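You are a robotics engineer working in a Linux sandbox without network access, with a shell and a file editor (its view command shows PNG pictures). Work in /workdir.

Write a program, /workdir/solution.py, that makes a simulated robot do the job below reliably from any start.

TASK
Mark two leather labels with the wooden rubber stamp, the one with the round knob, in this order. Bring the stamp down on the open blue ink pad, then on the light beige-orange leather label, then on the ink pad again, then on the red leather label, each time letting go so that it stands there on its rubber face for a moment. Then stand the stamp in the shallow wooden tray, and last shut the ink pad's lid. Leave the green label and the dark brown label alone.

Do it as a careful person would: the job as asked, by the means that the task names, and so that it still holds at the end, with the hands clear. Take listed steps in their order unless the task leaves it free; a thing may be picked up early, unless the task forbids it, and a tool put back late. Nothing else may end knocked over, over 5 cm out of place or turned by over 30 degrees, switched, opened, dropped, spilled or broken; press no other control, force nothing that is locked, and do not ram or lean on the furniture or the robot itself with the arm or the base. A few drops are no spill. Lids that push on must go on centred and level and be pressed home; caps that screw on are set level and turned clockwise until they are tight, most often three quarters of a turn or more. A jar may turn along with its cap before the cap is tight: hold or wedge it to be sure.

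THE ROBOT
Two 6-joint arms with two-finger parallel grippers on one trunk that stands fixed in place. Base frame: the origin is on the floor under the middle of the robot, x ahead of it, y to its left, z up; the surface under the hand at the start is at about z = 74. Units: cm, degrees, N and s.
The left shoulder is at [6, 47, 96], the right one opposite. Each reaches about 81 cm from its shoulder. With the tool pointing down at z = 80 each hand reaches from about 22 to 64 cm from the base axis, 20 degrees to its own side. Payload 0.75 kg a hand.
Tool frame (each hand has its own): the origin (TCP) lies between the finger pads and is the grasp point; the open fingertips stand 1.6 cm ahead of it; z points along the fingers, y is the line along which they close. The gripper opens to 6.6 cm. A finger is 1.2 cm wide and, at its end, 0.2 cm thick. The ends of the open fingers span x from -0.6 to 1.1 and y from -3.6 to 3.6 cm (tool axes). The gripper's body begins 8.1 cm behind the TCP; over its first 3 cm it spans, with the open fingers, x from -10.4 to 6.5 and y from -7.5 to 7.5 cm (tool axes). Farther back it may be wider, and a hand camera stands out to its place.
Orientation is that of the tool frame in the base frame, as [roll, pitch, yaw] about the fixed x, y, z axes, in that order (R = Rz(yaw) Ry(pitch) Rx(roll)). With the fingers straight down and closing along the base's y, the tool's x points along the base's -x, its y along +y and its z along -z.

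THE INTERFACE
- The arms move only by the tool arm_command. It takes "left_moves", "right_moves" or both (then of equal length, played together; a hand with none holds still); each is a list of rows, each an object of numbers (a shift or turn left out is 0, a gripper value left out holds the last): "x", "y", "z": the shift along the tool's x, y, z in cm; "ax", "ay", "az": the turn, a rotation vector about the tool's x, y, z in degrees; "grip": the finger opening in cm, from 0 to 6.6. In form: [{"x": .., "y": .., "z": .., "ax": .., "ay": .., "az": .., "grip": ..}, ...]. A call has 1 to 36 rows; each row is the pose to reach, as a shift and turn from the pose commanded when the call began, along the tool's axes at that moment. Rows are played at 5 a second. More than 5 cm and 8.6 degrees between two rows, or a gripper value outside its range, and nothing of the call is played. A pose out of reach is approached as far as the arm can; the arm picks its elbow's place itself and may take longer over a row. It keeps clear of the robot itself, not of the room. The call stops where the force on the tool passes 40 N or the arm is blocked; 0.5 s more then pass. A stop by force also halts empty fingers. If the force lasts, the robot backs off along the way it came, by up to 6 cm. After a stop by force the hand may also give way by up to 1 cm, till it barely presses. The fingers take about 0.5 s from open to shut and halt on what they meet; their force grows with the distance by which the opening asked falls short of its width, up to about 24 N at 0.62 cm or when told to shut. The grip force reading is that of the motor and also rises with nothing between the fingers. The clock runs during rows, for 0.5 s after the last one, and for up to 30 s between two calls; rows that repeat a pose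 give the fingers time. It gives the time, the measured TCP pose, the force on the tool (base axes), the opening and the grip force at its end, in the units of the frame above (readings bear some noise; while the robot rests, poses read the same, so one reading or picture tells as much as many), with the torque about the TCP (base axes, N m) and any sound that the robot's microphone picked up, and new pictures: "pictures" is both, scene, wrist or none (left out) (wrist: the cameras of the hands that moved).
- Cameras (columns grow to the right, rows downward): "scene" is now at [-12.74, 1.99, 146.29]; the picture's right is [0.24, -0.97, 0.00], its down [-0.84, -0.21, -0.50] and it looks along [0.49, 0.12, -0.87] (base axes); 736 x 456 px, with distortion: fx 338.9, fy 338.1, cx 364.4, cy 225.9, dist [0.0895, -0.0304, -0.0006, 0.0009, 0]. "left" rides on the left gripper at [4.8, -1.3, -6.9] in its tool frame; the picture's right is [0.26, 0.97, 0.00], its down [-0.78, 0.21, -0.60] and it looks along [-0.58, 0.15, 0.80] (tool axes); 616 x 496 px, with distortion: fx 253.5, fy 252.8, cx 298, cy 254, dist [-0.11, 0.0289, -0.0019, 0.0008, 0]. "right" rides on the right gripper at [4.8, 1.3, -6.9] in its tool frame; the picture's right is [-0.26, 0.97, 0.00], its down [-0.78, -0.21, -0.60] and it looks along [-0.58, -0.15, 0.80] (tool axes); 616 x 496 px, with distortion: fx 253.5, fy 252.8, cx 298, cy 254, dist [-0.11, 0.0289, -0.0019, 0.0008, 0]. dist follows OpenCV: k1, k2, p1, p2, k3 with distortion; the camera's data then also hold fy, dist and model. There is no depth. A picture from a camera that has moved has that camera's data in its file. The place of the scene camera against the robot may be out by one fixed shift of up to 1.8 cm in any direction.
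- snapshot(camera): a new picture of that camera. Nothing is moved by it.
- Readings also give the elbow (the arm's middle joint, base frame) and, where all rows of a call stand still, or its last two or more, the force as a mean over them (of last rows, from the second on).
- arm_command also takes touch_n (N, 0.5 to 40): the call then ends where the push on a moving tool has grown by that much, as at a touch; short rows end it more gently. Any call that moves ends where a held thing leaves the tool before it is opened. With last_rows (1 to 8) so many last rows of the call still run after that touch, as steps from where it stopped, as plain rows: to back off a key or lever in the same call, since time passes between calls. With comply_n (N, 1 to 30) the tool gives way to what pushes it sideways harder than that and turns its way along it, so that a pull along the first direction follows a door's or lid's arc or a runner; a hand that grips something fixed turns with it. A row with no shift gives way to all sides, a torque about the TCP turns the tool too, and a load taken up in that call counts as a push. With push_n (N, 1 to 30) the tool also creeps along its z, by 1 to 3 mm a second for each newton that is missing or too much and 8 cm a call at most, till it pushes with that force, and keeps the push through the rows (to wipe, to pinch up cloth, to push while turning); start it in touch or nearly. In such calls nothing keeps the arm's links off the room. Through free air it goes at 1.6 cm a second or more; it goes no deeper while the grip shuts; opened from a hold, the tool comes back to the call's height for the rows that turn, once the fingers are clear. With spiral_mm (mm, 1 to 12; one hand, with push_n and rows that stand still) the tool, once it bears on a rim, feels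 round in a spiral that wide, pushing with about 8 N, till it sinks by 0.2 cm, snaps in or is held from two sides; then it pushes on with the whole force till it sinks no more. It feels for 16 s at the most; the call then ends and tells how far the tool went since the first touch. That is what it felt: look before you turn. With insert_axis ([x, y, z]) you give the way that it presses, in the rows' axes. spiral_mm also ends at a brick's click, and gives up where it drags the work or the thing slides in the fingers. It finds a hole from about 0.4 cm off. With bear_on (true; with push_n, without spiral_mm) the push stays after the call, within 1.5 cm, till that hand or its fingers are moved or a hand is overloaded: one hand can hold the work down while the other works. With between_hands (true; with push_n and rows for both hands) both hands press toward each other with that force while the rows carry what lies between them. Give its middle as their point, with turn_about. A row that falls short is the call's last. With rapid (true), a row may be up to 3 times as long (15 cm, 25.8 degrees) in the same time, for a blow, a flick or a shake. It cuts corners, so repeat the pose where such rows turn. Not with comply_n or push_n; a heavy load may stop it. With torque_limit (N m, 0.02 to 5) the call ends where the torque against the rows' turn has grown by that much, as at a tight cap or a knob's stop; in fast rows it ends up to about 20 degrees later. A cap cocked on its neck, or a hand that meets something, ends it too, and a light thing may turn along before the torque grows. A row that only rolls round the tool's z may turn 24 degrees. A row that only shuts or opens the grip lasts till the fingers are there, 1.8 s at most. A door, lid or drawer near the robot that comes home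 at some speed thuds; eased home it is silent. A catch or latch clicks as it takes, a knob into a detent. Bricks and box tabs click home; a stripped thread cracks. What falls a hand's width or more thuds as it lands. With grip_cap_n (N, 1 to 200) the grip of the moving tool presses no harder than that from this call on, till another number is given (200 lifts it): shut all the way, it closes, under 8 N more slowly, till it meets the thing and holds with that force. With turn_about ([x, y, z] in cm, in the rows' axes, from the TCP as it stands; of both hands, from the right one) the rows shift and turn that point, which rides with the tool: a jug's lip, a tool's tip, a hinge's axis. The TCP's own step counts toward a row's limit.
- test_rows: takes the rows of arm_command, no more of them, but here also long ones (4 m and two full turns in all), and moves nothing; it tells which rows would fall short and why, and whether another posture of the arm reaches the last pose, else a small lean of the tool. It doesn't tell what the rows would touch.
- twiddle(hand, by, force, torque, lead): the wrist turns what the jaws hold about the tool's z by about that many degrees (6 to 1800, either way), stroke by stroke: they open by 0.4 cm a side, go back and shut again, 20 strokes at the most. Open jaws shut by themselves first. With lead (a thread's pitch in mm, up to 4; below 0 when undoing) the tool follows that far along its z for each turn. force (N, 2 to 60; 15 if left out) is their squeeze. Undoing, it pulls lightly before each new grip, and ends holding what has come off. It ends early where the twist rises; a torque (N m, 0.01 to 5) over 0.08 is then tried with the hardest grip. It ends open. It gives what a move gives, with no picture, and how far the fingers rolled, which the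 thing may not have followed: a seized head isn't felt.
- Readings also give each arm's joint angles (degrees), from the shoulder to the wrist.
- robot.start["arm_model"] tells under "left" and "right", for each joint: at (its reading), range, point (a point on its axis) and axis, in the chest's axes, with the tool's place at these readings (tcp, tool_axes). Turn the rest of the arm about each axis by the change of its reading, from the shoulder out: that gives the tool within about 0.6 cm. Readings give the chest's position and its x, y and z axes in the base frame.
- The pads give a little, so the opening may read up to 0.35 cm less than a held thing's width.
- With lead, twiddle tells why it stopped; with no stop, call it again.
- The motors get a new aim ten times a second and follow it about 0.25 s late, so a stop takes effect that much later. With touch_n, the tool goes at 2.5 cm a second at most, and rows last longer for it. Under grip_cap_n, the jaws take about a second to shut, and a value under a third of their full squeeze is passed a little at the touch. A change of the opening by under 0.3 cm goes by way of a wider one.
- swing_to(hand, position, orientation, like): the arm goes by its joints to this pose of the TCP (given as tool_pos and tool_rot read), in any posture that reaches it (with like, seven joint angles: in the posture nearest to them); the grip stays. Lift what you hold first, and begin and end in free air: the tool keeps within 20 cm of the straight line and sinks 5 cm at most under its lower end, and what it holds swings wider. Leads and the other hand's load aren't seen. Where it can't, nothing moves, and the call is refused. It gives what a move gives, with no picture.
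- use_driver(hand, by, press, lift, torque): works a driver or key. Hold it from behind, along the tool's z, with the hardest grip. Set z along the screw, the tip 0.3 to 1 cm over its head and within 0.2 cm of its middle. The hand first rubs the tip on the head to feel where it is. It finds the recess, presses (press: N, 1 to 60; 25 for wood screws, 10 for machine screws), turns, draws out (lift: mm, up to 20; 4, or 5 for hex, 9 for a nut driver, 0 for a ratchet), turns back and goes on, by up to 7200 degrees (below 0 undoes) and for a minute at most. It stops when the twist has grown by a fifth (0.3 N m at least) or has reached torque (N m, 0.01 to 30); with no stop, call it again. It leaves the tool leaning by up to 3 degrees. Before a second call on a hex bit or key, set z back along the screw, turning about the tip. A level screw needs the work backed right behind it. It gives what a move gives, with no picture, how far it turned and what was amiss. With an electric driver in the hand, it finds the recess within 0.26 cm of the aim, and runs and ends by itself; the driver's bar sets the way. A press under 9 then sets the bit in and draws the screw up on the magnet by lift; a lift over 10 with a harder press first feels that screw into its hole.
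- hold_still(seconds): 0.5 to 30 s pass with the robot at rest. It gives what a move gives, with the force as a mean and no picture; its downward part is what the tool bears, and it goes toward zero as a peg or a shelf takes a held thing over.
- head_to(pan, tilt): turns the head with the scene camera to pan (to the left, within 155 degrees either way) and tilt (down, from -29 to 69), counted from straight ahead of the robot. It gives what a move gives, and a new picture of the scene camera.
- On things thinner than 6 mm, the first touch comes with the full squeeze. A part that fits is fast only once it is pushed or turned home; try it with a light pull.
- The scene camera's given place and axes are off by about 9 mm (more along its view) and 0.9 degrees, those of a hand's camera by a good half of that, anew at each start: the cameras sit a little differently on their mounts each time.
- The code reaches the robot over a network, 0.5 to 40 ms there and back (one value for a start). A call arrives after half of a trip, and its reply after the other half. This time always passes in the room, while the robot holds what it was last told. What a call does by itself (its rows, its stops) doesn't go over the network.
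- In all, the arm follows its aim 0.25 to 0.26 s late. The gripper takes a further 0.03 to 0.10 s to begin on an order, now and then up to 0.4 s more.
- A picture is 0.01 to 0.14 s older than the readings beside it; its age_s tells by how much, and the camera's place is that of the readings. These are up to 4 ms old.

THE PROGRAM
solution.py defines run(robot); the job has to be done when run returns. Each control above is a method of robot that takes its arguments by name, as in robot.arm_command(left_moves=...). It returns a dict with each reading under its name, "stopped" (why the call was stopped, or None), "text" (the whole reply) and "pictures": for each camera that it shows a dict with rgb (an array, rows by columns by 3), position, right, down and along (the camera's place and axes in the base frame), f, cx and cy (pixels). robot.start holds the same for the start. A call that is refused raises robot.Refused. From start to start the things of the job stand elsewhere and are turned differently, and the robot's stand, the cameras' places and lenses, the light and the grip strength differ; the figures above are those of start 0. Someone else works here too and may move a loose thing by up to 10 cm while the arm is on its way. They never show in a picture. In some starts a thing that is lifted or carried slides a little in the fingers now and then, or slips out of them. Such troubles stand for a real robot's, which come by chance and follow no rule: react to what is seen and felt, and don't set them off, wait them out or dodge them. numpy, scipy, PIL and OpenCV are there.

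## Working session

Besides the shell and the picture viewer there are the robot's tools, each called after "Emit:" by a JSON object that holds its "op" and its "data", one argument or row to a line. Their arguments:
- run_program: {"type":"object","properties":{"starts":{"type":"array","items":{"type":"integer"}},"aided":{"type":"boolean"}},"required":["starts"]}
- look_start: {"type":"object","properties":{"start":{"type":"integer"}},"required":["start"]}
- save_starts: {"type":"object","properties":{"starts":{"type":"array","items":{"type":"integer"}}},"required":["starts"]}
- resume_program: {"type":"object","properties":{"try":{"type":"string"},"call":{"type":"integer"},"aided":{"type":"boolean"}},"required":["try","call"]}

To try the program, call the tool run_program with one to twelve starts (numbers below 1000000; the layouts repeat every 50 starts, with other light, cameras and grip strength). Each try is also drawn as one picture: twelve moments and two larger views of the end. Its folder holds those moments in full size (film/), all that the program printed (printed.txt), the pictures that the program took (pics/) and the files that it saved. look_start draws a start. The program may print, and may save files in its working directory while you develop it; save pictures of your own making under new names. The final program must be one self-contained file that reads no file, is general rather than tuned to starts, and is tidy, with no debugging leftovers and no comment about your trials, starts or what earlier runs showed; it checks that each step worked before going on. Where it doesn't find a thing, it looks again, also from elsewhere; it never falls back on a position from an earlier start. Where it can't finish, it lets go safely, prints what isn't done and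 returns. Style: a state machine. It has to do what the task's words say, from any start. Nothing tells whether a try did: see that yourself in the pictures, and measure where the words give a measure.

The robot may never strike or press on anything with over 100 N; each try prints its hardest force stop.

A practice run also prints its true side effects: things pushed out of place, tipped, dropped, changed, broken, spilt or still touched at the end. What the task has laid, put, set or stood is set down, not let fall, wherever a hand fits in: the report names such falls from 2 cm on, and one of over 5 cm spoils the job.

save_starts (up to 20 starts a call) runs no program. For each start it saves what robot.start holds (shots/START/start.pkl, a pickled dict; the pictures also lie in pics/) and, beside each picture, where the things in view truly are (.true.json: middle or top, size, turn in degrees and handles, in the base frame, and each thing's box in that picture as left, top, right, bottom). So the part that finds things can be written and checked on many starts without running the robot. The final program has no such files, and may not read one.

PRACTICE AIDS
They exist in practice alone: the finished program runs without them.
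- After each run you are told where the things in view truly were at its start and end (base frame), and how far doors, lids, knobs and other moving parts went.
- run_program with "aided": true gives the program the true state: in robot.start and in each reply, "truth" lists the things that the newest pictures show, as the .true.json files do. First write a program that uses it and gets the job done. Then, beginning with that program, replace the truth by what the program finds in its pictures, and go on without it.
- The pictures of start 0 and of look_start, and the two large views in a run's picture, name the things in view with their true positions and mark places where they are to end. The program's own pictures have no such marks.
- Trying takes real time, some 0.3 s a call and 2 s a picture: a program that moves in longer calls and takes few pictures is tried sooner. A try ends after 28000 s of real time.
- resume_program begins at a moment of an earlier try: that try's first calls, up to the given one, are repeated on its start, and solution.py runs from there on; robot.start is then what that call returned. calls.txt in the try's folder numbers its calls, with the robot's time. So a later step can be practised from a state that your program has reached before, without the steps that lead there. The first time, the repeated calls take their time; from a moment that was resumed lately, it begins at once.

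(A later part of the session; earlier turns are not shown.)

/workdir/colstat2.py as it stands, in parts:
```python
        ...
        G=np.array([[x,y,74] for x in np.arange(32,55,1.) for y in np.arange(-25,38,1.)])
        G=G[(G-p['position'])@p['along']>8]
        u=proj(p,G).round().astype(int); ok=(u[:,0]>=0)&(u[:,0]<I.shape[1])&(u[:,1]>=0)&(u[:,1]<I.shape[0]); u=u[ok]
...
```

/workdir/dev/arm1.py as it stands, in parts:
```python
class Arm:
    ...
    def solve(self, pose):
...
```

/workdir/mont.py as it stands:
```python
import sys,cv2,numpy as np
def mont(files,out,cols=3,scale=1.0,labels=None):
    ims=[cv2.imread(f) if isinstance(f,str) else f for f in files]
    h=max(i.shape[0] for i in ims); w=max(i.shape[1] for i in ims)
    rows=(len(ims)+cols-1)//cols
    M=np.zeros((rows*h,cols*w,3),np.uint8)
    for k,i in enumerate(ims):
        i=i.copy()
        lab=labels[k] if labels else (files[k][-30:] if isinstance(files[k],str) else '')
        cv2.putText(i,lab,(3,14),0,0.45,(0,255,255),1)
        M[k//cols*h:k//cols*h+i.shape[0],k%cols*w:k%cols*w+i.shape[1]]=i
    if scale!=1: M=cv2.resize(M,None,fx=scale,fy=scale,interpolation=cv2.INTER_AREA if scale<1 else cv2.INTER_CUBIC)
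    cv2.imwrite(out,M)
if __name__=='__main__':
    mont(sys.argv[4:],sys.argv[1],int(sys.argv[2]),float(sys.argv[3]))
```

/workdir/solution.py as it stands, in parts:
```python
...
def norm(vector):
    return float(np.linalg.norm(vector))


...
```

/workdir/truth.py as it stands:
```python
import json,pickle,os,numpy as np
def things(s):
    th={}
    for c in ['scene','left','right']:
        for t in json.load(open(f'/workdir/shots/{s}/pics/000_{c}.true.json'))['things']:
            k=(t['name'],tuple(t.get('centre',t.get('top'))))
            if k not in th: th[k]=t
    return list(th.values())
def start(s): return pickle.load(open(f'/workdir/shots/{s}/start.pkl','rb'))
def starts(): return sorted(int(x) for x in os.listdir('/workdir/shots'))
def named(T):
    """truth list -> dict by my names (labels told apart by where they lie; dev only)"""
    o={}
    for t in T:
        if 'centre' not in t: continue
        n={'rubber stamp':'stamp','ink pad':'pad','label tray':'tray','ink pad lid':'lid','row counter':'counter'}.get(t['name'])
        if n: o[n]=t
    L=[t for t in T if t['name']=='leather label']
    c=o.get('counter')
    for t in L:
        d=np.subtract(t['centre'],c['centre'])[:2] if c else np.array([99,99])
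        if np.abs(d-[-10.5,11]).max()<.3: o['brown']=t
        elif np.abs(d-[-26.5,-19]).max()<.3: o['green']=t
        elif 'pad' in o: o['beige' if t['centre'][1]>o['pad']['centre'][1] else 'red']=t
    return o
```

View /workdir/view/a.png

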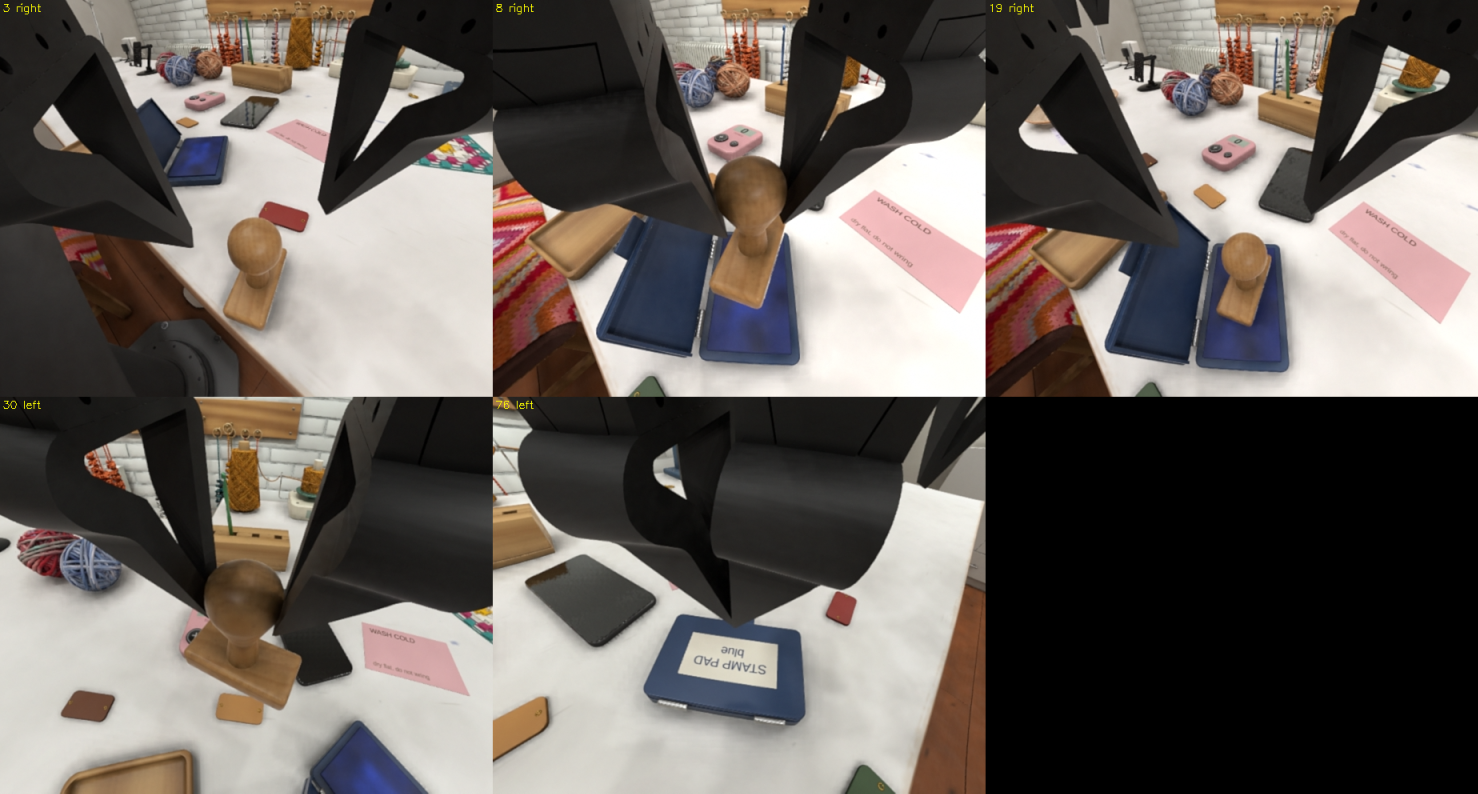

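```bash
cd /workdir && mkdir -p old && cp -r src old/src0 && cat > src/00_head.py <<'E'
"""Stamp two leather labels, stand the stamp in its tray and shut the ink pad.

The job is a state machine (class Job, at the end). It finds things by fitting
their outlines to the camera pictures, keeps their places in a filter that also
learns how far the cameras and hands lie from their readings, and looks again
before and after every step.

Lengths are in cm, angles in degrees, and poses are 4 x 4 matrices.
"""

from collections import namedtuple
from enum import Enum, auto
from functools import lru_cache

import cv2
import numpy as np
from numpy.linalg import inv, norm
from scipy.spatial import ConvexHull
from scipy.spatial.transform import Rotation

TABLE_Z = 74.0
OPEN = 6.6
SIDES = ("left", "right")


class Setback(Exception):
    """A step did not work out."""


E
cat > src/10_geometry.py <<'E'
# ---------------------------------------------------------------------------
# Geometry
# ---------------------------------------------------------------------------

AHEAD, LEFTWARD, UP = np.eye(3)


def from_rotvec(vector):
    vector = np.array(vector, float)
    rotation = Rotation.from_rotvec(vector.reshape(-1, 3), degrees=True)
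    return rotation.as_matrix().reshape(*vector.shape, 3)


def to_rotvec(matrix):
    return Rotation.from_matrix(matrix[..., :3, :3]).as_rotvec(degrees=True)


def rot_x(angle):
    return from_rotvec(np.multiply.outer(angle, AHEAD))


def rot_y(angle):
    return from_rotvec(np.multiply.outer(angle, LEFTWARD))


def rot_z(angle):
    return from_rotvec(np.multiply.outer(angle, UP))


def make_pose(position=(0, 0, 0), rotation=np.eye(3)):
    pose = np.zeros(np.broadcast_shapes(np.shape(position)[:-1], rotation.shape[:-2]) + (4, 4))
    pose[..., :3, :3], pose[..., :3, 3], pose[..., 3, 3] = rotation, position, 1
    return pose


def origin(pose):
    return pose[..., :3, 3]


def apply(pose, points):
    return np.asarray(points) @ pose[:3, :3].T + origin(pose)


def shifted(pose, shift):
    return make_pose(shift) @ pose


def nudged(pose, change):
    """The pose after a shift and a turn about its origin: six numbers, in base axes."""
    return make_pose(origin(pose) + change[..., :3], from_rotvec(change[..., 3:]) @ pose[..., :3, :3])


def difference(pose, other):
    """The change that nudges the other pose into this one."""
    return np.concatenate([origin(pose) - origin(other), to_rotvec(pose @ inv(other))], axis=-1)


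def distance(pose, other):
    return norm(origin(pose) - origin(other), axis=-1)


def angle_between(pose, other):
    return norm(difference(pose, other)[..., 3:], axis=-1)


def wrap(angle, period=360.0):
    return (angle + period / 2) % period - period / 2


def bearing(vector):
    return np.degrees(np.arctan2(vector[..., 1], vector[..., 0]))


def lean(vector):
    """The angle between a vector and the vertical."""
    return np.degrees(np.arctan2(np.hypot(vector[..., 0], vector[..., 1]), vector[..., 2]))


def ramp(value, low, high):
    return np.clip((value - low) / (high - low), 0, 1)


def grid(*axes):
    """Every combination of the values given for each axis, one to a row."""
    return np.stack(np.meshgrid(*axes, indexing="ij"), axis=-1).reshape(-1, len(axes)).astype(float)


def around(reach, step):
    """Evenly spaced values from -reach to reach, zero among them."""
    return np.linspace(-reach, reach, 2 * int(np.ceil(reach / step)) + 1)


def tool_rotation(heading, tilt):
    """Fingers down, tipped by tilt toward heading, with the camera behind them."""
    return rot_z(heading) @ rot_y(180 - tilt)


E
cat > src/20_shapes.py <<'E'
# ---------------------------------------------------------------------------
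# Shapes. A thing's origin is the middle of its foot, and its x is its long way.
# ---------------------------------------------------------------------------

class Shape:
    """A colour and a form made of convex parts, each given by its corner points."""

    def __init__(self, colour, *parts):
        hulls = [ConvexHull(part) for part in parts]
        self.colour = colour
        self.parts = [hull.points[hull.vertices] for hull in hulls]
        self.planes = [np.unique(hull.equations.round(4), axis=0) for hull in hulls]
        corners = np.vstack(self.parts)
        self.middle = (corners.min(axis=0) + corners.max(axis=0)) / 2
        self.grain = max(0.4, 0.11 * norm(corners - self.middle, axis=1).max())

    def hides(self, pose, eye, points):
        """Which points the shape hides from an eye."""
        eye, points = apply(inv(pose), eye), apply(inv(pose), points)
        hidden = np.zeros(len(points), bool)
        for planes in self.planes:
            rate = (points - eye) @ planes[:, :3].T + 1e-9
            crossing = (0.1 - planes[:, :3] @ eye - planes[:, 3]) / rate
            enters = np.where(rate < 0, crossing, 0.0).max(axis=1)
            leaves = np.where(rate > 0, crossing, 0.995).min(axis=1)
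            hidden |= (0 < enters) & (enters < leaves)
        return hidden


def slab(length, width, radius, *levels):
    """A box with rounded corners; each level is (height, inset of the outline)."""
    angles = np.radians(np.add.outer([0, 90, 180, 270], [0, 30, 60, 90]).ravel())
    quadrants = np.repeat([[1, 1], [-1, 1], [-1, -1], [1, -1]], 4, axis=0)
    centres = quadrants * [length / 2 - radius, width / 2 - radius]
    spokes = np.c_[np.cos(angles), np.sin(angles)]
    return np.vstack([np.c_[centres + spokes * (radius - inset), np.full(16, height)]
                      for height, inset in levels])


def lathe(*levels):
    """A turned part; each level is (height, radius)."""
    angles = np.radians(np.arange(0, 360, 15))
    return np.vstack([np.c_[radius * np.cos(angles), radius * np.sin(angles), np.full(24, height)]
                      for height, radius in levels])


def stamp_shape():
    """Block, neck and knob. The block is cut away where it wears a white sticker."""
    block = slab(6.2, 3.1, 0.36, (0, 0.21), (0.65, 0), (1.44, 0), (1.89, 0.33))
    return Shape("wood", np.maximum(block, [2.6, -9, 0]), np.minimum(block, [-2.6, 9, 9]),
                 block[(block[:, 1] > 0) | (block[:, 2] > 1.2)], lathe((1.89, 0.85), (3.5, 0.68)),
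                 lathe((3.5, 0.68), (4.8, 1.18), (5.7, 1.54), (6.3, 1.57), (6.9, 1.44), (7.4, 0.94),
                       (7.82, 0.05)))


@lru_cache
def pad_shape(lid_angle):
    """The ink pad's case, its lid and the lid's tab."""
    hinge = make_pose(HINGE, rot_x(-lid_angle))
    return Shape("blue", slab(11.0, 7.2, 0.6, (0, 0), (0.95, 0)),
                 apply(hinge, slab(10.92, 7.0, 0.47, (0, 0), (0.49, 0)) - [0, 3.85, 0]),
                 apply(hinge, grid([-1.37, 1.37], [-7.0, -LID_LENGTH], [0.32, 0.5])))


def finger_pair(opening, *sections):
    """Two fingers; each section is (z, span in x, span in y from the gripping face)."""
    finger = np.vstack([grid(x, y, [z]) for z, x, y in sections]) + [0, opening / 2, 0]
    return finger, finger * [1, -1, 1]


@lru_cache
def hand_shape(opening):
    """Fingers, their rail, the camera, its bracket and the wrist, in tool axes."""
    fingers = finger_pair(opening, (1.5, [-0.2, 0.9], [-0.1, 0.2]), (-4.0, [-2.2, 2.0], [0, 2.4]),
                          (-8.0, [-2.8, 2.8], [0, 2.9]))
    return Shape("black", *fingers, grid([-2.8, 2.8], [-7.6, 7.6], [-8.1, -14.0]),
                 np.vstack([grid([2.8, 4.5], [-3.5, 3.5], [-6.0]), grid([2.8, 6.6], [-3.5, 3.5], [-8.5, -12])]),
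                 grid([-11.5, 0], [-3.0, 3.0], [-10.0, -18.5]), grid([-3.2, 3.2], [-3.2, 3.2], [-14.0, -24.0]))


HINGE = np.array([0.0, 3.7, 1.2])
LID_LENGTH = 8.34
LID_OPEN = 115
KNOB = np.array([0.0, 0.0, 6.1])
LABEL = slab(4.8, 2.6, 0.5, (0, 0), (0.27, 0))
SHAPES = {
    "pad": pad_shape(LID_OPEN),
    "tray": Shape("wood", slab(15.05, 10.05, 0.85, (0, 0.2), (1.25, 0), (1.4, 0.16))),
    "stamp": stamp_shape(),
    "red label": Shape("red", LABEL),
    "green label": Shape("green", LABEL),
    "brown label": Shape("brown", LABEL),
    "beige label": Shape("wood", LABEL),
}
FINGERTIPS = Shape("black", *finger_pair(OPEN, (1.47, [-0.12, 0.84], [-0.1, 0.06]),
                                         (-1.6, [-1.18, 1.47], [0.18, 1.33])))
ROBOT_BASE = Shape("black", grid([-20, 17.5], [-70, 70], [TABLE_Z, 83.6]))


E
cat > src/30_view.py <<'E'
# ---------------------------------------------------------------------------
# Pictures
# ---------------------------------------------------------------------------

COLOURS = {  # middle hue, spread of the hue, least saturation
    "wood": (31.5, 7.0, 0.28), "brown": (18.5, 5.5, 0.28), "red": (3.0, 8.0, 0.38),
    "green": (110.0, 40.0, 0.13), "blue": (226.0, 22.0, 0.2),
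}


def sample(image, pixels, outside=0.0):
    """The image's values at pixels (rows x columns x 2), interpolated."""
    return cv2.remap(image, pixels.astype(np.float32), None, cv2.INTER_LINEAR,
                     borderMode=cv2.BORDER_CONSTANT, borderValue=outside)


def camera_pose(picture):
    axes = np.array([picture["right"], picture["down"], picture["along"]]).T
    return make_pose(picture["position"], Rotation.from_matrix(axes).as_matrix())


class View:
    """One picture: its lens, its pose, and where it shows which colour."""

    def __init__(self, picture):
        self.pose = camera_pose(picture)
        self.focal = np.array([picture["f"], picture.get("fy", picture["f"])])
        self.centre = np.array([picture["cx"], picture["cy"]])
        self.distortion = picture.get("dist", np.zeros(5))
        rgb = np.asarray(picture["rgb"], np.float32)
        self.size = np.array(rgb.shape[1::-1])
        self.image = rgb / self._table_white(rgb)
        self.colours = self._colour_maps()

    def _table_white(self, rgb):
        pixels = self.project(grid(range(22, 64), range(-40, 50), [TABLE_Z]))
        pixels = pixels[self.shows(pixels)]
        values = sample(rgb, pixels[None])[0] if len(pixels) > 200 else rgb[::4, ::4].reshape(-1, 3)
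        level = values.min(axis=1)
        bright = values[level >= 0.75 * np.percentile(level, 95)]
        unclipped = bright[bright.max(axis=1) < 252]
        cast = np.median(unclipped if len(unclipped) > 20 else bright, axis=0) + 1
        return (cast / cast.mean() * (np.median(bright) + 1)).astype(np.float32)

    def _colour_maps(self):
        smooth = cv2.GaussianBlur(self.image, (0, 0), 0.7)
        hue, saturation, value = cv2.split(cv2.cvtColor(smooth, cv2.COLOR_RGB2HSV))
        chroma = saturation * value
        maps = {name: (ramp(np.abs(wrap(hue - middle)), 1.2 * spread, 0.8 * spread)
                       * ramp(saturation, least - 0.04, least + 0.04) * ramp(chroma, 0.035, 0.065))
                for name, (middle, spread, least) in COLOURS.items()}
        maps["black"] = ramp(value, 0.44, 0.36) * ramp(chroma, 0.065, 0.035)
        maps["white"] = ramp(value, 0.5, 0.6) * ramp(saturation, 0.16, 0.12)
        return maps

    def rays(self, points):
        """Where points lie in the picture of an ideal lens of unit focal length."""
        local = (points - origin(self.pose)) @ self.pose[:3, :3]
        return local[..., :2] / np.maximum(local[..., 2:], 0.05)

    def project(self, points):
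        k1, k2, p1, p2 = self.distortion[:4]
        rays = self.rays(points)
        x, y = rays[..., 0], rays[..., 1]
        r2 = np.minimum(x * x + y * y, 3.5)
        gain = 1 + k1 * r2 + k2 * r2 * r2 + np.clip(2 * (p1 * y + p2 * x), -0.1, 0.1)
        return np.stack([x * gain + p2 * r2, y * gain + p1 * r2], -1) * self.focal + self.centre

    def shows(self, pixels, margin=4):
        return np.all((pixels >= margin) & (pixels < self.size - margin), axis=-1)

    def colour_at(self, colour, points):
        return sample(self.colours[colour], self.project(points)[None])[0]

    def scale(self, point):
        """Pixels per cm at a point."""
        return self.focal[0] / max((point - origin(self.pose)) @ self.pose[:3, 2], 3.0)

    def outline(self, shape, pose, count):
        """About count points along a shape's silhouette, their pixels and their outward normals."""
        hulls = []
        for part in shape.parts:
            rays = self.rays(apply(pose, part))
            order = cv2.convexHull(rays.astype(np.float32), returnPoints=False)[:, 0]
            sides = np.roll(rays[order], -1, axis=0) - rays[order]
            lengths = norm(sides, axis=1) + 1e-9
            hulls.append((part[order], rays[order], sides[:, ::-1] * [1, -1] / lengths[:, None], lengths))
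        spacing = sum(hull[3].sum() for hull in hulls) / count
        points, tangents = [], []
        for hull in hulls:
            corners, _, _, lengths = hull
            marks = np.interp(np.arange(spacing / 2, lengths.sum() - 1e-9, spacing),
                              np.r_[0, np.cumsum(lengths)], np.arange(len(lengths) + 1))
            side = marks.astype(int)
            along = corners[(side + 1) % len(corners)] - corners[side]
            spots = corners[side] + along * (marks - side)[:, None]
            rays = self.rays(apply(pose, spots))
            free = np.ones(len(spots), bool)
            for other in hulls:
                if other is not hull:
                    beyond = rays @ other[2].T - np.sum(other[1] * other[2], axis=1)
                    free &= beyond.max(axis=1) > 0.25 * spacing
            points.append(spots[free])
            tangents.append(along[free])
        points, tangents = np.vstack(points), np.vstack(tangents)
        pixels = self.project(apply(pose, points))
        step = self.project(apply(pose, points + 0.01 * tangents)) - pixels
        return points, pixels, step[:, ::-1] * [1, -1] / (norm(step, axis=1, keepdims=True) + 1e-12)

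    def in_sight(self, points, others):
        """Which points lie in the picture and behind none of the other (shape, pose) pairs."""
        clear = self.shows(self.project(points))
        for shape, pose in others:
            clear &= ~shape.hides(pose, origin(self.pose), points)
        return clear

    def edges(self, colour, pixels, normals, reach, faint=False):
        """For each outline point, how far out the colour's edge lies, and whether there is one.

        A faint edge is one in the shading, against a ground that may be of the same colour.
        """
        steps = np.arange(-reach - 5, reach + 3.1, 0.5)
        lines = pixels[:, None] + normals[:, None] * steps[:, None]
        shade = sample(self.image, lines)
        own = sample(self.colours[colour], lines)
        blocked = np.maximum(0 if faint else own, sample(self.colours["black"], lines, outside=1.0))
        middle = np.arange(10, len(steps) - 6)
        slope = np.zeros(own.shape)
        slope[:, 1:-1] = norm(shade[:, 2:] - shade[:, :-2], axis=2)
        slope = cv2.GaussianBlur(slope, (5, 1), 1.0)
        inner = np.max([own[:, middle - k] for k in (3, 6, 10)], axis=0)
        outer = 1 - np.mean([blocked[:, middle + k] for k in (4, 6)], axis=0)
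        peak = (slope[:, middle] >= slope[:, middle - 1]) & (slope[:, middle] > slope[:, middle + 1])
        quality = slope[:, middle] * peak * (inner > 0.5) * (outer > 0.5)
        best = np.argmax(quality * (1 - 0.5 * (steps[middle] / reach) ** 2), axis=1)
        rows = np.arange(len(pixels))
        before, top, after = (slope[rows, middle[best] + k] for k in (-1, 0, 1))
        fine = np.clip(0.25 * (after - before) / (2 * top - before - after + 1e-9), -0.5, 0.5)
        return steps[middle[best]] + fine, quality[rows, best] > (0.025 if faint else 0.04)


E
cat > src/40_match.py <<'E'
# ---------------------------------------------------------------------------
# Fitting shapes to a picture
# ---------------------------------------------------------------------------

# Of the outline, the share `visible` is in sight, and of that the share `support` lies on an edge.
Match = namedtuple("Match", "pose covariance visible support")

TILE = 6.0
TILES = grid(np.arange(19, 74, TILE), np.arange(-45, 52, TILE), [0])


def sweep(view, shape, pose, shifts):
    """Of a pose's shifted copies, the one whose outline best encloses the colour, and its score."""
    points, _, normals = view.outline(shape, pose, 40 + 10 * len(shape.parts))
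    pixels = view.project(apply(pose, points) + shifts[:, None])
    step = normals * max(1.5, 0.8 * shape.grain * view.scale(origin(pose)))
    colour = view.colours[shape.colour]
    scores = np.mean(sample(colour, pixels - step) * (1 - sample(colour, pixels + step, 1.0)), axis=1)
    return scores.max(), shifted(pose, shifts[scores.argmax()])


def fit(view, shape, start, freedom, others=(), faint=False):
    """Pull a shape's outline onto the picture's edges; freedom is how far its pose may give."""
    pose, change, stiffness = start, np.zeros(6), np.diag(np.power(freedom, -2.0))
    scale = view.scale(apply(start, shape.middle))
    stages = [0.8, 0.5, 0.3, 0.2, 0.15] if faint else [2.0, 1.4, 1.0, 0.6, 0.3, 0.15]
    for reach in np.maximum(np.array(stages) * shape.grain * scale, 2.5):
        points, pixels, normals = view.outline(shape, pose, 100 + 30 * len(shape.parts))
        offsets, found = view.edges(shape.colour, pixels, normals, reach, faint)
        visible = view.in_sight(apply(pose, points), others)
        visible &= found | (sample(view.colours["black"], (pixels + 3 * normals)[None])[0] < 0.5)
        found &= visible
        if found.sum() < 15:
            return Match(start, None, visible.mean(), 0.0)
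        points, normals, edge = points[found], normals[found], (pixels + normals * offsets[:, None])[found]
        noise = reach / 3
        for _ in range(3):
            spots = apply(pose, points)
            pixels = view.project(spots)
            misses = np.sum((edge - pixels) * normals, axis=1)
            gains = np.sum((view.project(spots + 1e-3 * np.eye(3)[:, None]) - pixels) * normals, axis=2).T / 1e-3
            jacobian = np.c_[gains, np.radians(np.cross(spots - origin(pose), gains))]
            weighted = jacobian.T / (noise ** 2 + misses ** 2)
            information = weighted @ jacobian + stiffness
            change = change + np.linalg.solve(information, weighted @ misses - stiffness @ change)
            pose = nudged(start, change)
    support = np.sum(np.abs(misses) < 0.6 + 0.06 * scale) / visible.sum()
    return Match(pose, inv(information), visible.mean(), support)


def merit(match):
    return match.support * match.visible ** 0.3


def seek(view, shape, stances, freedom, others):
    """The best match anywhere on the table, for a thing that rests in one of the given stances."""
    shifts = grid(around(TILE / 2, shape.grain), around(TILE / 2, shape.grain), [0])
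    height = apply(stances[0], shape.middle)[2]
    candidates = []
    for tile in TILES:
        if view.colour_at(shape.colour, tile + 1.5 * shifts + height * UP).mean() > 0.03:
            swept = [sweep(view, shape, shifted(stance, tile), shifts) for stance in stances]
            candidates += sorted(swept, key=lambda pair: -pair[0])[:2]
    candidates.sort(key=lambda pair: -pair[0])
    matches = [fit(view, shape, pose, freedom, others) for score, pose in candidates[:10] if score > 0.25]
    return max(matches, key=merit, default=Match(None, None, 0.0, 0.0))


E
cat > dev/load.py <<'E'
import sys,pickle,json,os,glob,time
sys.path.insert(0,'/workdir')
for _f in sorted(glob.glob('/workdir/src/*.py')): exec(compile(open(_f).read(),_f,'exec'))
import truth
from mont import mont
np.set_printoptions(precision=2,suppress=True,linewidth=200)
def tpose(t): return make_pose([*t['centre'][:2],t['foot_top_z'][0]],rot_z(t['yaw']))
def tnamed(T): return {(k+' label' if k in('red','green','brown','beige') else k):v for k,v in truth.named(T).items()}
def draw(v,items,Z=2):
    I=cv2.resize(np.clip(v.image[...,::-1]*220,0,255).astype(np.uint8),None,fx=Z,fy=Z,interpolation=cv2.INTER_CUBIC)
    for sh,p in items:
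        for q in v.outline(sh,p,200)[1]:
            if np.abs(q).max()<5000: cv2.circle(I,tuple(((q+.5)*Z).astype(int)),0,(0,255,0),-1)
    return I
E
cat > dev/t_seek.py <<'E'
exec(open('/workdir/dev/load.py').read())
for s in map(int,sys.argv[1:]) if sys.argv[1:] else truth.starts():
    d=truth.start(s); N=tnamed(truth.things(s)); v=View(d['pictures']['scene']); others=[]; line=f'{s:2d}'; t0=time.time()
    for k,sh in SHAPES.items():
        st=make_pose([0,0,74],rot_z(np.arange(0,360 if k in('pad','stamp') else 180,15)))
        m=seek(v,sh,st,[2,2,.3,1,1,15],others)
        if m.pose is None: line+=f' | {k[:3]} none'; continue
        e='?'
        if k in N:
            df=difference(m.pose,tpose(N[k])); e=f'{norm(df[:2]):.1f},{wrap(df[5],180):.0f}'
        line+=f' | {k[:3]} {m.visible:.2f} {m.support:.2f} e{e}'
        if m.support>.55: others.append((sh,m.pose))
    print(line,f'{time.time()-t0:.1f}s',flush=True)
    cv2.imwrite(f'view/seek{s}.png',draw(v,others))
E
python dev/t_seek.py
```

```text
 0 | pad 0.94 0.71 e2.6,1 | tra 1.00 0.91 e2.4,-1 | sta 1.00 1.00 e2.7,-1 | red 1.00 1.00 e2.8,0 | gre 1.00 1.00 e2.5,0 | bro 1.00 0.99 e3.4,-2 | bei 1.00 1.00 e3.4,-1 3.1s
 1 | pad 1.00 0.96 e1.6,-1 | tra 0.83 0.85 e1.7,0 | sta 1.00 1.00 e1.5,-1 | red 1.00 1.00 e1.5,-1 | gre 1.00 1.00 e1.6,-0 | bro 1.00 1.00 e2.1,-1 | bei 1.00 1.00 e1.8,-0 2.0s
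 2 | pad 0.93 0.70 e1.0,-1 | tra 0.98 0.84 e0.7,1 | sta 0.74 0.92 e1.6,-4 | red 1.00 1.00 e1.3,-2 | gre 0.59 0.91 e1.2,-1 | bro 1.00 0.99 e0.8,-1 | bei 1.00 1.00 e1.0,-0 2.4s
 3 | pad 1.00 0.75 e0.7,-1 | tra 1.00 0.92 e0.9,-0 | sta 1.00 0.95 e0.5,1 | red 1.00 1.00 e0.6,-0 | gre 1.00 1.00 e0.7,-1 | bro 1.00 1.00 e1.5,-1 | bei 1.00 1.00 e1.2,1 2.4s
 4 | pad 1.00 0.78 e1.2,-0 | tra 1.00 0.94 e1.1,-0 | sta 1.00 1.00 e1.1,-0 | red 1.00 1.00 e1.4,-0 | gre 1.00 1.00 e1.2,-0 | bro 1.00 1.00 e1.8,-2 | bei 0.88 0.92 e1.6,0 2.8s
 5 | pad 1.00 0.82 e0.6,-0 | tra 0.80 0.93 e1.1,1 | sta 0.92 0.91 e0.6,-1 | red 1.00 0.99 e0.6,-0 | gre 1.00 0.85 e0.6,-0 | bro 1.00 1.00 e0.7,0 | bei 1.00 0.96 e0.7,0 2.4s
 6 | pad 0.95 0.73 e1.8,-0 | tra 1.00 0.95 e1.6,-0 | sta 1.00 0.93 e1.9,-2 | red 0.85 0.76 e2.5,-0 | gre 1.00 1.00 e1.7,-0 | bro 1.00 1.00 e1.7,0 | bei 1.00 1.00 e1.6,0 3.1s
 7 | pad 0.89 0.68 e0.7,1 | tra 1.00 0.87 e0.8,1 | sta 1.00 1.00 e0.5,1 | red 1.00 1.00 e0.4,1 | gre 1.00 1.00 e0.5,0 | bro 1.00 1.00 e1.1,1 | bei 0.87 0.87 e0.9,1 2.1s
 8 | pad 1.00 0.82 e3.3,2 | tra 0.75 0.91 e2.7,2 | sta 1.00 1.00 e3.4,1 | red 1.00 1.00 e3.7,1 | gre 1.00 1.00 e2.9,2 | bro 1.00 1.00 e3.7,1 | bei 1.00 1.00 e3.5,1 1.9s
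 9 | pad 0.88 0.68 e2.0,-1 | tra 1.00 0.96 e1.8,-0 | sta 1.00 1.00 e2.1,-0 | red 1.00 1.00 e2.2,0 | gre 1.00 1.00 e2.0,-1 | bro 1.00 1.00 e1.7,-0 | bei 1.00 1.00 e1.8,0 3.1s
10 | pad 1.00 0.95 e1.5,1 | tra 0.82 0.92 e1.5,2 | sta 1.00 1.00 e1.5,0 | red 0.99 1.00 e1.4,1 | gre 1.00 0.51 e64.0,-15 | bro 1.00 1.00 e1.8,0 | bei 1.00 1.00 e1.7,1 2.3s
11 | pad 1.00 0.83 e1.9,0 | tra 0.72 0.97 e2.2,-0 | sta 1.00 1.00 e1.8,-1 | red 1.00 1.00 e1.5,-0 | gre 0.63 1.00 e2.0,-1 | bro 1.00 1.00 e2.6,-1 | bei 1.00 1.00 e2.3,1 2.4s
12 | pad 1.00 0.86 e2.0,0 | tra 1.00 0.90 e1.7,0 | sta 1.00 1.00 e1.5,1 | red 1.00 1.00 e2.3,-0 | gre 1.00 1.00 e1.7,-1 | bro 1.00 1.00 e2.8,-1 | bei 1.00 1.00 e2.6,3 2.2s
13 | pad 1.00 0.73 e1.7,-1 | tra 1.00 0.96 e1.8,-0 | sta 1.00 1.00 e1.6,0 | red 1.00 1.00 e1.2,0 | gre 1.00 1.00 e1.6,-0 | bro 1.00 1.00 e1.7,2 | bei 1.00 1.00 e1.6,0 3.1s
14 | pad 1.00 0.72 e1.8,-0 | tra 0.94 0.94 e1.5,0 | sta 1.00 1.00 e2.1,-1 | red 1.00 1.00 e2.2,-1 | gre 1.00 1.00 e? | bro 1.00 1.00 e2.2,-0 | bei 1.00 1.00 e2.2,-1 3.1s
15 | pad 0.98 0.79 e1.5,-0 | tra 1.00 0.89 e1.5,-1 | sta 1.00 0.90 e1.6,-0 | red 1.00 1.00 e1.8,-1 | gre 1.00 1.00 e1.5,-1 | bro 1.00 1.00 e2.1,-1 | bei 1.00 1.00 e2.0,-1 2.9s
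16 | pad 0.85 0.97 e2.5,0 | tra 1.00 0.90 e2.4,1 | sta 1.00 0.89 e2.6,3 | red 1.00 1.00 e2.8,-0 | gre 1.00 1.00 e2.5,-0 | bro 1.00 0.99 e2.5,-2 | bei 1.00 0.97 e2.6,-1 2.8s
17 | pad 1.00 0.66 e0.8,0 | tra 1.00 0.98 e0.6,0 | sta 1.00 1.00 e0.7,0 | red 1.00 1.00 e0.7,0 | gre 1.00 1.00 e0.8,0 | bro 1.00 1.00 e0.9,-1 | bei 1.00 1.00 e0.6,0 3.1s
18 | pad 1.00 0.77 e2.9,1 | tra 1.00 1.00 e3.0,-0 | sta 1.00 0.97 e2.8,-1 | red 1.00 1.00 e2.9,1 | gre 1.00 0.96 e2.8,0 | bro 1.00 0.96 e3.1,-0 | bei 1.00 0.96 e3.1,-0 3.0s
19 | pad 0.95 0.62 e1.4,1 | tra 1.00 1.00 e1.3,0 | sta 1.00 0.93 e1.3,1 | red 1.00 1.00 e1.4,1 | gre 1.00 1.00 e1.3,-0 | bro 1.00 1.00 e1.2,0 | bei 1.00 1.00 e1.2,-0 2.1s
20 | pad 0.96 0.71 e1.2,0 | tra 0.82 0.97 e0.9,0 | sta 1.00 0.94 e1.2,0 | red 1.00 1.00 e1.3,1 | gre 1.00 1.00 e1.0,-0 | bro 1.00 1.00 e1.1,-0 | bei 1.00 1.00 e1.0,-1 3.1s
21 | pad 1.00 0.74 e2.6,-2 | tra 0.85 0.95 e? | sta 1.00 0.99 e2.8,-2 | red 1.00 1.00 e3.4,-2 | gre 1.00 1.00 e2.4,-2 | bro 1.00 1.00 e2.6,-1 | bei 1.00 1.00 e2.6,-3 2.5s
22 | pad 1.00 0.73 e0.3,1 | tra 0.83 0.97 e0.5,0 | sta 1.00 0.99 e0.3,-1 | red 1.00 1.00 e0.4,1 | gre 1.00 1.00 e0.4,0 | bro 1.00 0.98 e0.5,-0 | bei 0.77 0.92 e0.6,0 1.9s
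23 | pad 0.95 0.74 e1.1,-0 | tra 0.84 0.84 e1.1,-0 | sta 1.00 0.93 e1.0,-4 | red 1.00 1.00 e1.1,-0 | gre 1.00 1.00 e1.1,-0 | bro 1.00 1.00 e1.0,-0 | bei 1.00 1.00 e1.0,-1 2.7s
24 | pad 1.00 0.57 e0.3,-0 | tra 0.78 0.93 e? | sta 1.00 1.00 e0.8,-1 | red 1.00 1.00 e1.2,0 | gre 1.00 1.00 e0.6,-2 | bro 1.00 0.97 e0.7,-0 | bei 1.00 1.00 e0.7,1 2.8s
25 | pad 0.95 0.73 e0.6,0 | tra 1.00 0.94 e0.8,-0 | sta 0.94 1.00 e0.6,-1 | red 1.00 1.00 e0.6,-1 | gre 1.00 1.00 e0.6,-0 | bro 1.00 1.00 e0.8,-1 | bei 1.00 1.00 e0.6,-0 3.1s
26 | pad 1.00 0.79 e2.8,1 | tra 0.91 0.95 e1.9,1 | sta 1.00 0.96 e2.4,1 | red 1.00 1.00 e2.9,1 | gre 1.00 1.00 e2.3,0 | bro 1.00 1.00 e2.3,1 | bei 1.00 1.00 e2.2,2 2.6s
27 | pad 1.00 0.68 e2.0,-1 | tra 1.00 0.98 e2.1,0 | sta 1.00 1.00 e1.5,1 | red 0.98 0.99 e1.7,-0 | gre 1.00 1.00 e1.7,-1 | bro 1.00 1.00 e2.2,-1 | bei 1.00 1.00 e2.0,-0 2.1s
28 | pad 1.00 0.83 e1.8,1 | tra 1.00 0.96 e1.2,1 | sta 1.00 1.00 e1.9,1 | red 1.00 1.00 e2.2,1 | gre 1.00 1.00 e1.4,1 | bro 1.00 1.00 e1.6,1 | bei 1.00 1.00 e1.6,0 2.9s
29 | pad 0.88 0.70 e2.5,-0 | tra 0.98 0.97 e2.4,0 | sta 1.00 1.00 e2.1,-0 | red 1.00 1.00 e2.3,0 | gre 1.00 1.00 e2.4,-1 | bro 1.00 1.00 e2.9,-1 | bei 1.00 0.95 e2.7,1 2.8s
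30 | pad 0.88 0.96 e1.1,1 | tra 1.00 0.99 e1.4,-0 | sta 1.00 0.99 e1.2,-0 | red 0.80 0.68 e0.9,-5 | gre 1.00 1.00 e1.1,1 | bro 1.00 1.00 e1.5,-1 | bei 1.00 1.00 e1.3,-0 2.3s
31 | pad 1.00 0.74 e0.2,1 | tra 0.85 0.86 e0.6,0 | sta 1.00 0.71 e0.9,3 | red 1.00 1.00 e0.4,0 | gre 1.00 0.99 e0.3,0 | bro 1.00 0.95 e0.5,-0 | bei 1.00 1.00 e0.7,0 3.0s
32 | pad 1.00 0.77 e1.4,-0 | tra 1.00 0.97 e1.5,-1 | sta 1.00 0.98 e1.1,-1 | red 1.00 1.00 e1.2,0 | gre 1.00 1.00 e1.3,-1 | bro 1.00 1.00 e1.5,-2 | bei 1.00 1.00 e1.4,-2 2.6s
33 | pad 1.00 0.68 e0.9,0 | tra 1.00 1.00 e1.0,0 | sta 1.00 1.00 e0.8,-1 | red 1.00 1.00 e0.6,-1 | gre 1.00 0.94 e0.9,-1 | bro 1.00 1.00 e1.3,-1 | bei 1.00 1.00 e1.3,-1 2.6s
34 | pad 0.93 0.79 e0.5,0 | tra 0.96 0.91 e0.3,0 | sta 1.00 0.66 e0.4,1 | red 0.54 1.00 e0.3,1 | gre 1.00 1.00 e0.4,0 | bro 1.00 1.00 e0.4,1 | bei 1.00 0.51 e28.1,-21 2.2s
35 | pad 1.00 0.84 e1.8,-0 | tra 1.00 0.98 e1.6,0 | sta 1.00 0.94 e1.7,-1 | red 1.00 1.00 e1.7,-0 | gre 1.00 1.00 e1.6,0 | bro 1.00 1.00 e1.8,0 | bei 1.00 1.00 e1.8,0 2.8s
36 | pad 1.00 0.82 e0.8,-0 | tra 0.65 0.95 e0.7,-1 | sta 1.00 0.98 e1.1,-2 | red 1.00 1.00 e0.9,-1 | gre 0.56 0.90 e? | bro 1.00 1.00 e0.4,-2 | bei 1.00 1.00 e0.7,-1 2.2s
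37 | pad 0.99 0.73 e1.3,1 | tra 0.77 0.98 e0.7,1 | sta 0.64 0.79 e44.5,-68 | red 1.00 1.00 e1.7,1 | gre 0.85 0.60 e? | bro 0.92 1.00 e0.9,2 | bei 1.00 1.00 e1.1,1 2.5s
```

```bash
cd /workdir && cat > dev/c_seek.py <<'E'
exec(open('/workdir/dev/load.py').read())
ims=[];lab=[]
for s in map(int,sys.argv[1:]):
    d=truth.start(s); N=tnamed(truth.things(s)); v=View(d['pictures']['scene']); I=cv2.imread(f'view/seek{s}.png')
    x,y=(v.project(np.array(N['pad']['centre']))*2).astype(int); I=cv2.copyMakeBorder(I,300,300,300,300,0)
    ims.append(I[y+300-150:y+300+90,x+300-220:x+300+220]); lab.append(str(s))
    M=np.dstack([v.colours['blue'],v.colours['black']*.4,v.colours['wood']])*255
    I=cv2.copyMakeBorder(cv2.resize(M.astype(np.uint8),None,fx=2,fy=2),300,300,300,300,0)
    ims.append(I[y+300-150:y+300+90,x+300-220:x+300+220]); lab.append(str(s))
mont(ims,'view/a.png',2,1.6,lab)
E
python dev/c_seek.py 24 19 34 37
```

```text
(no output)
```

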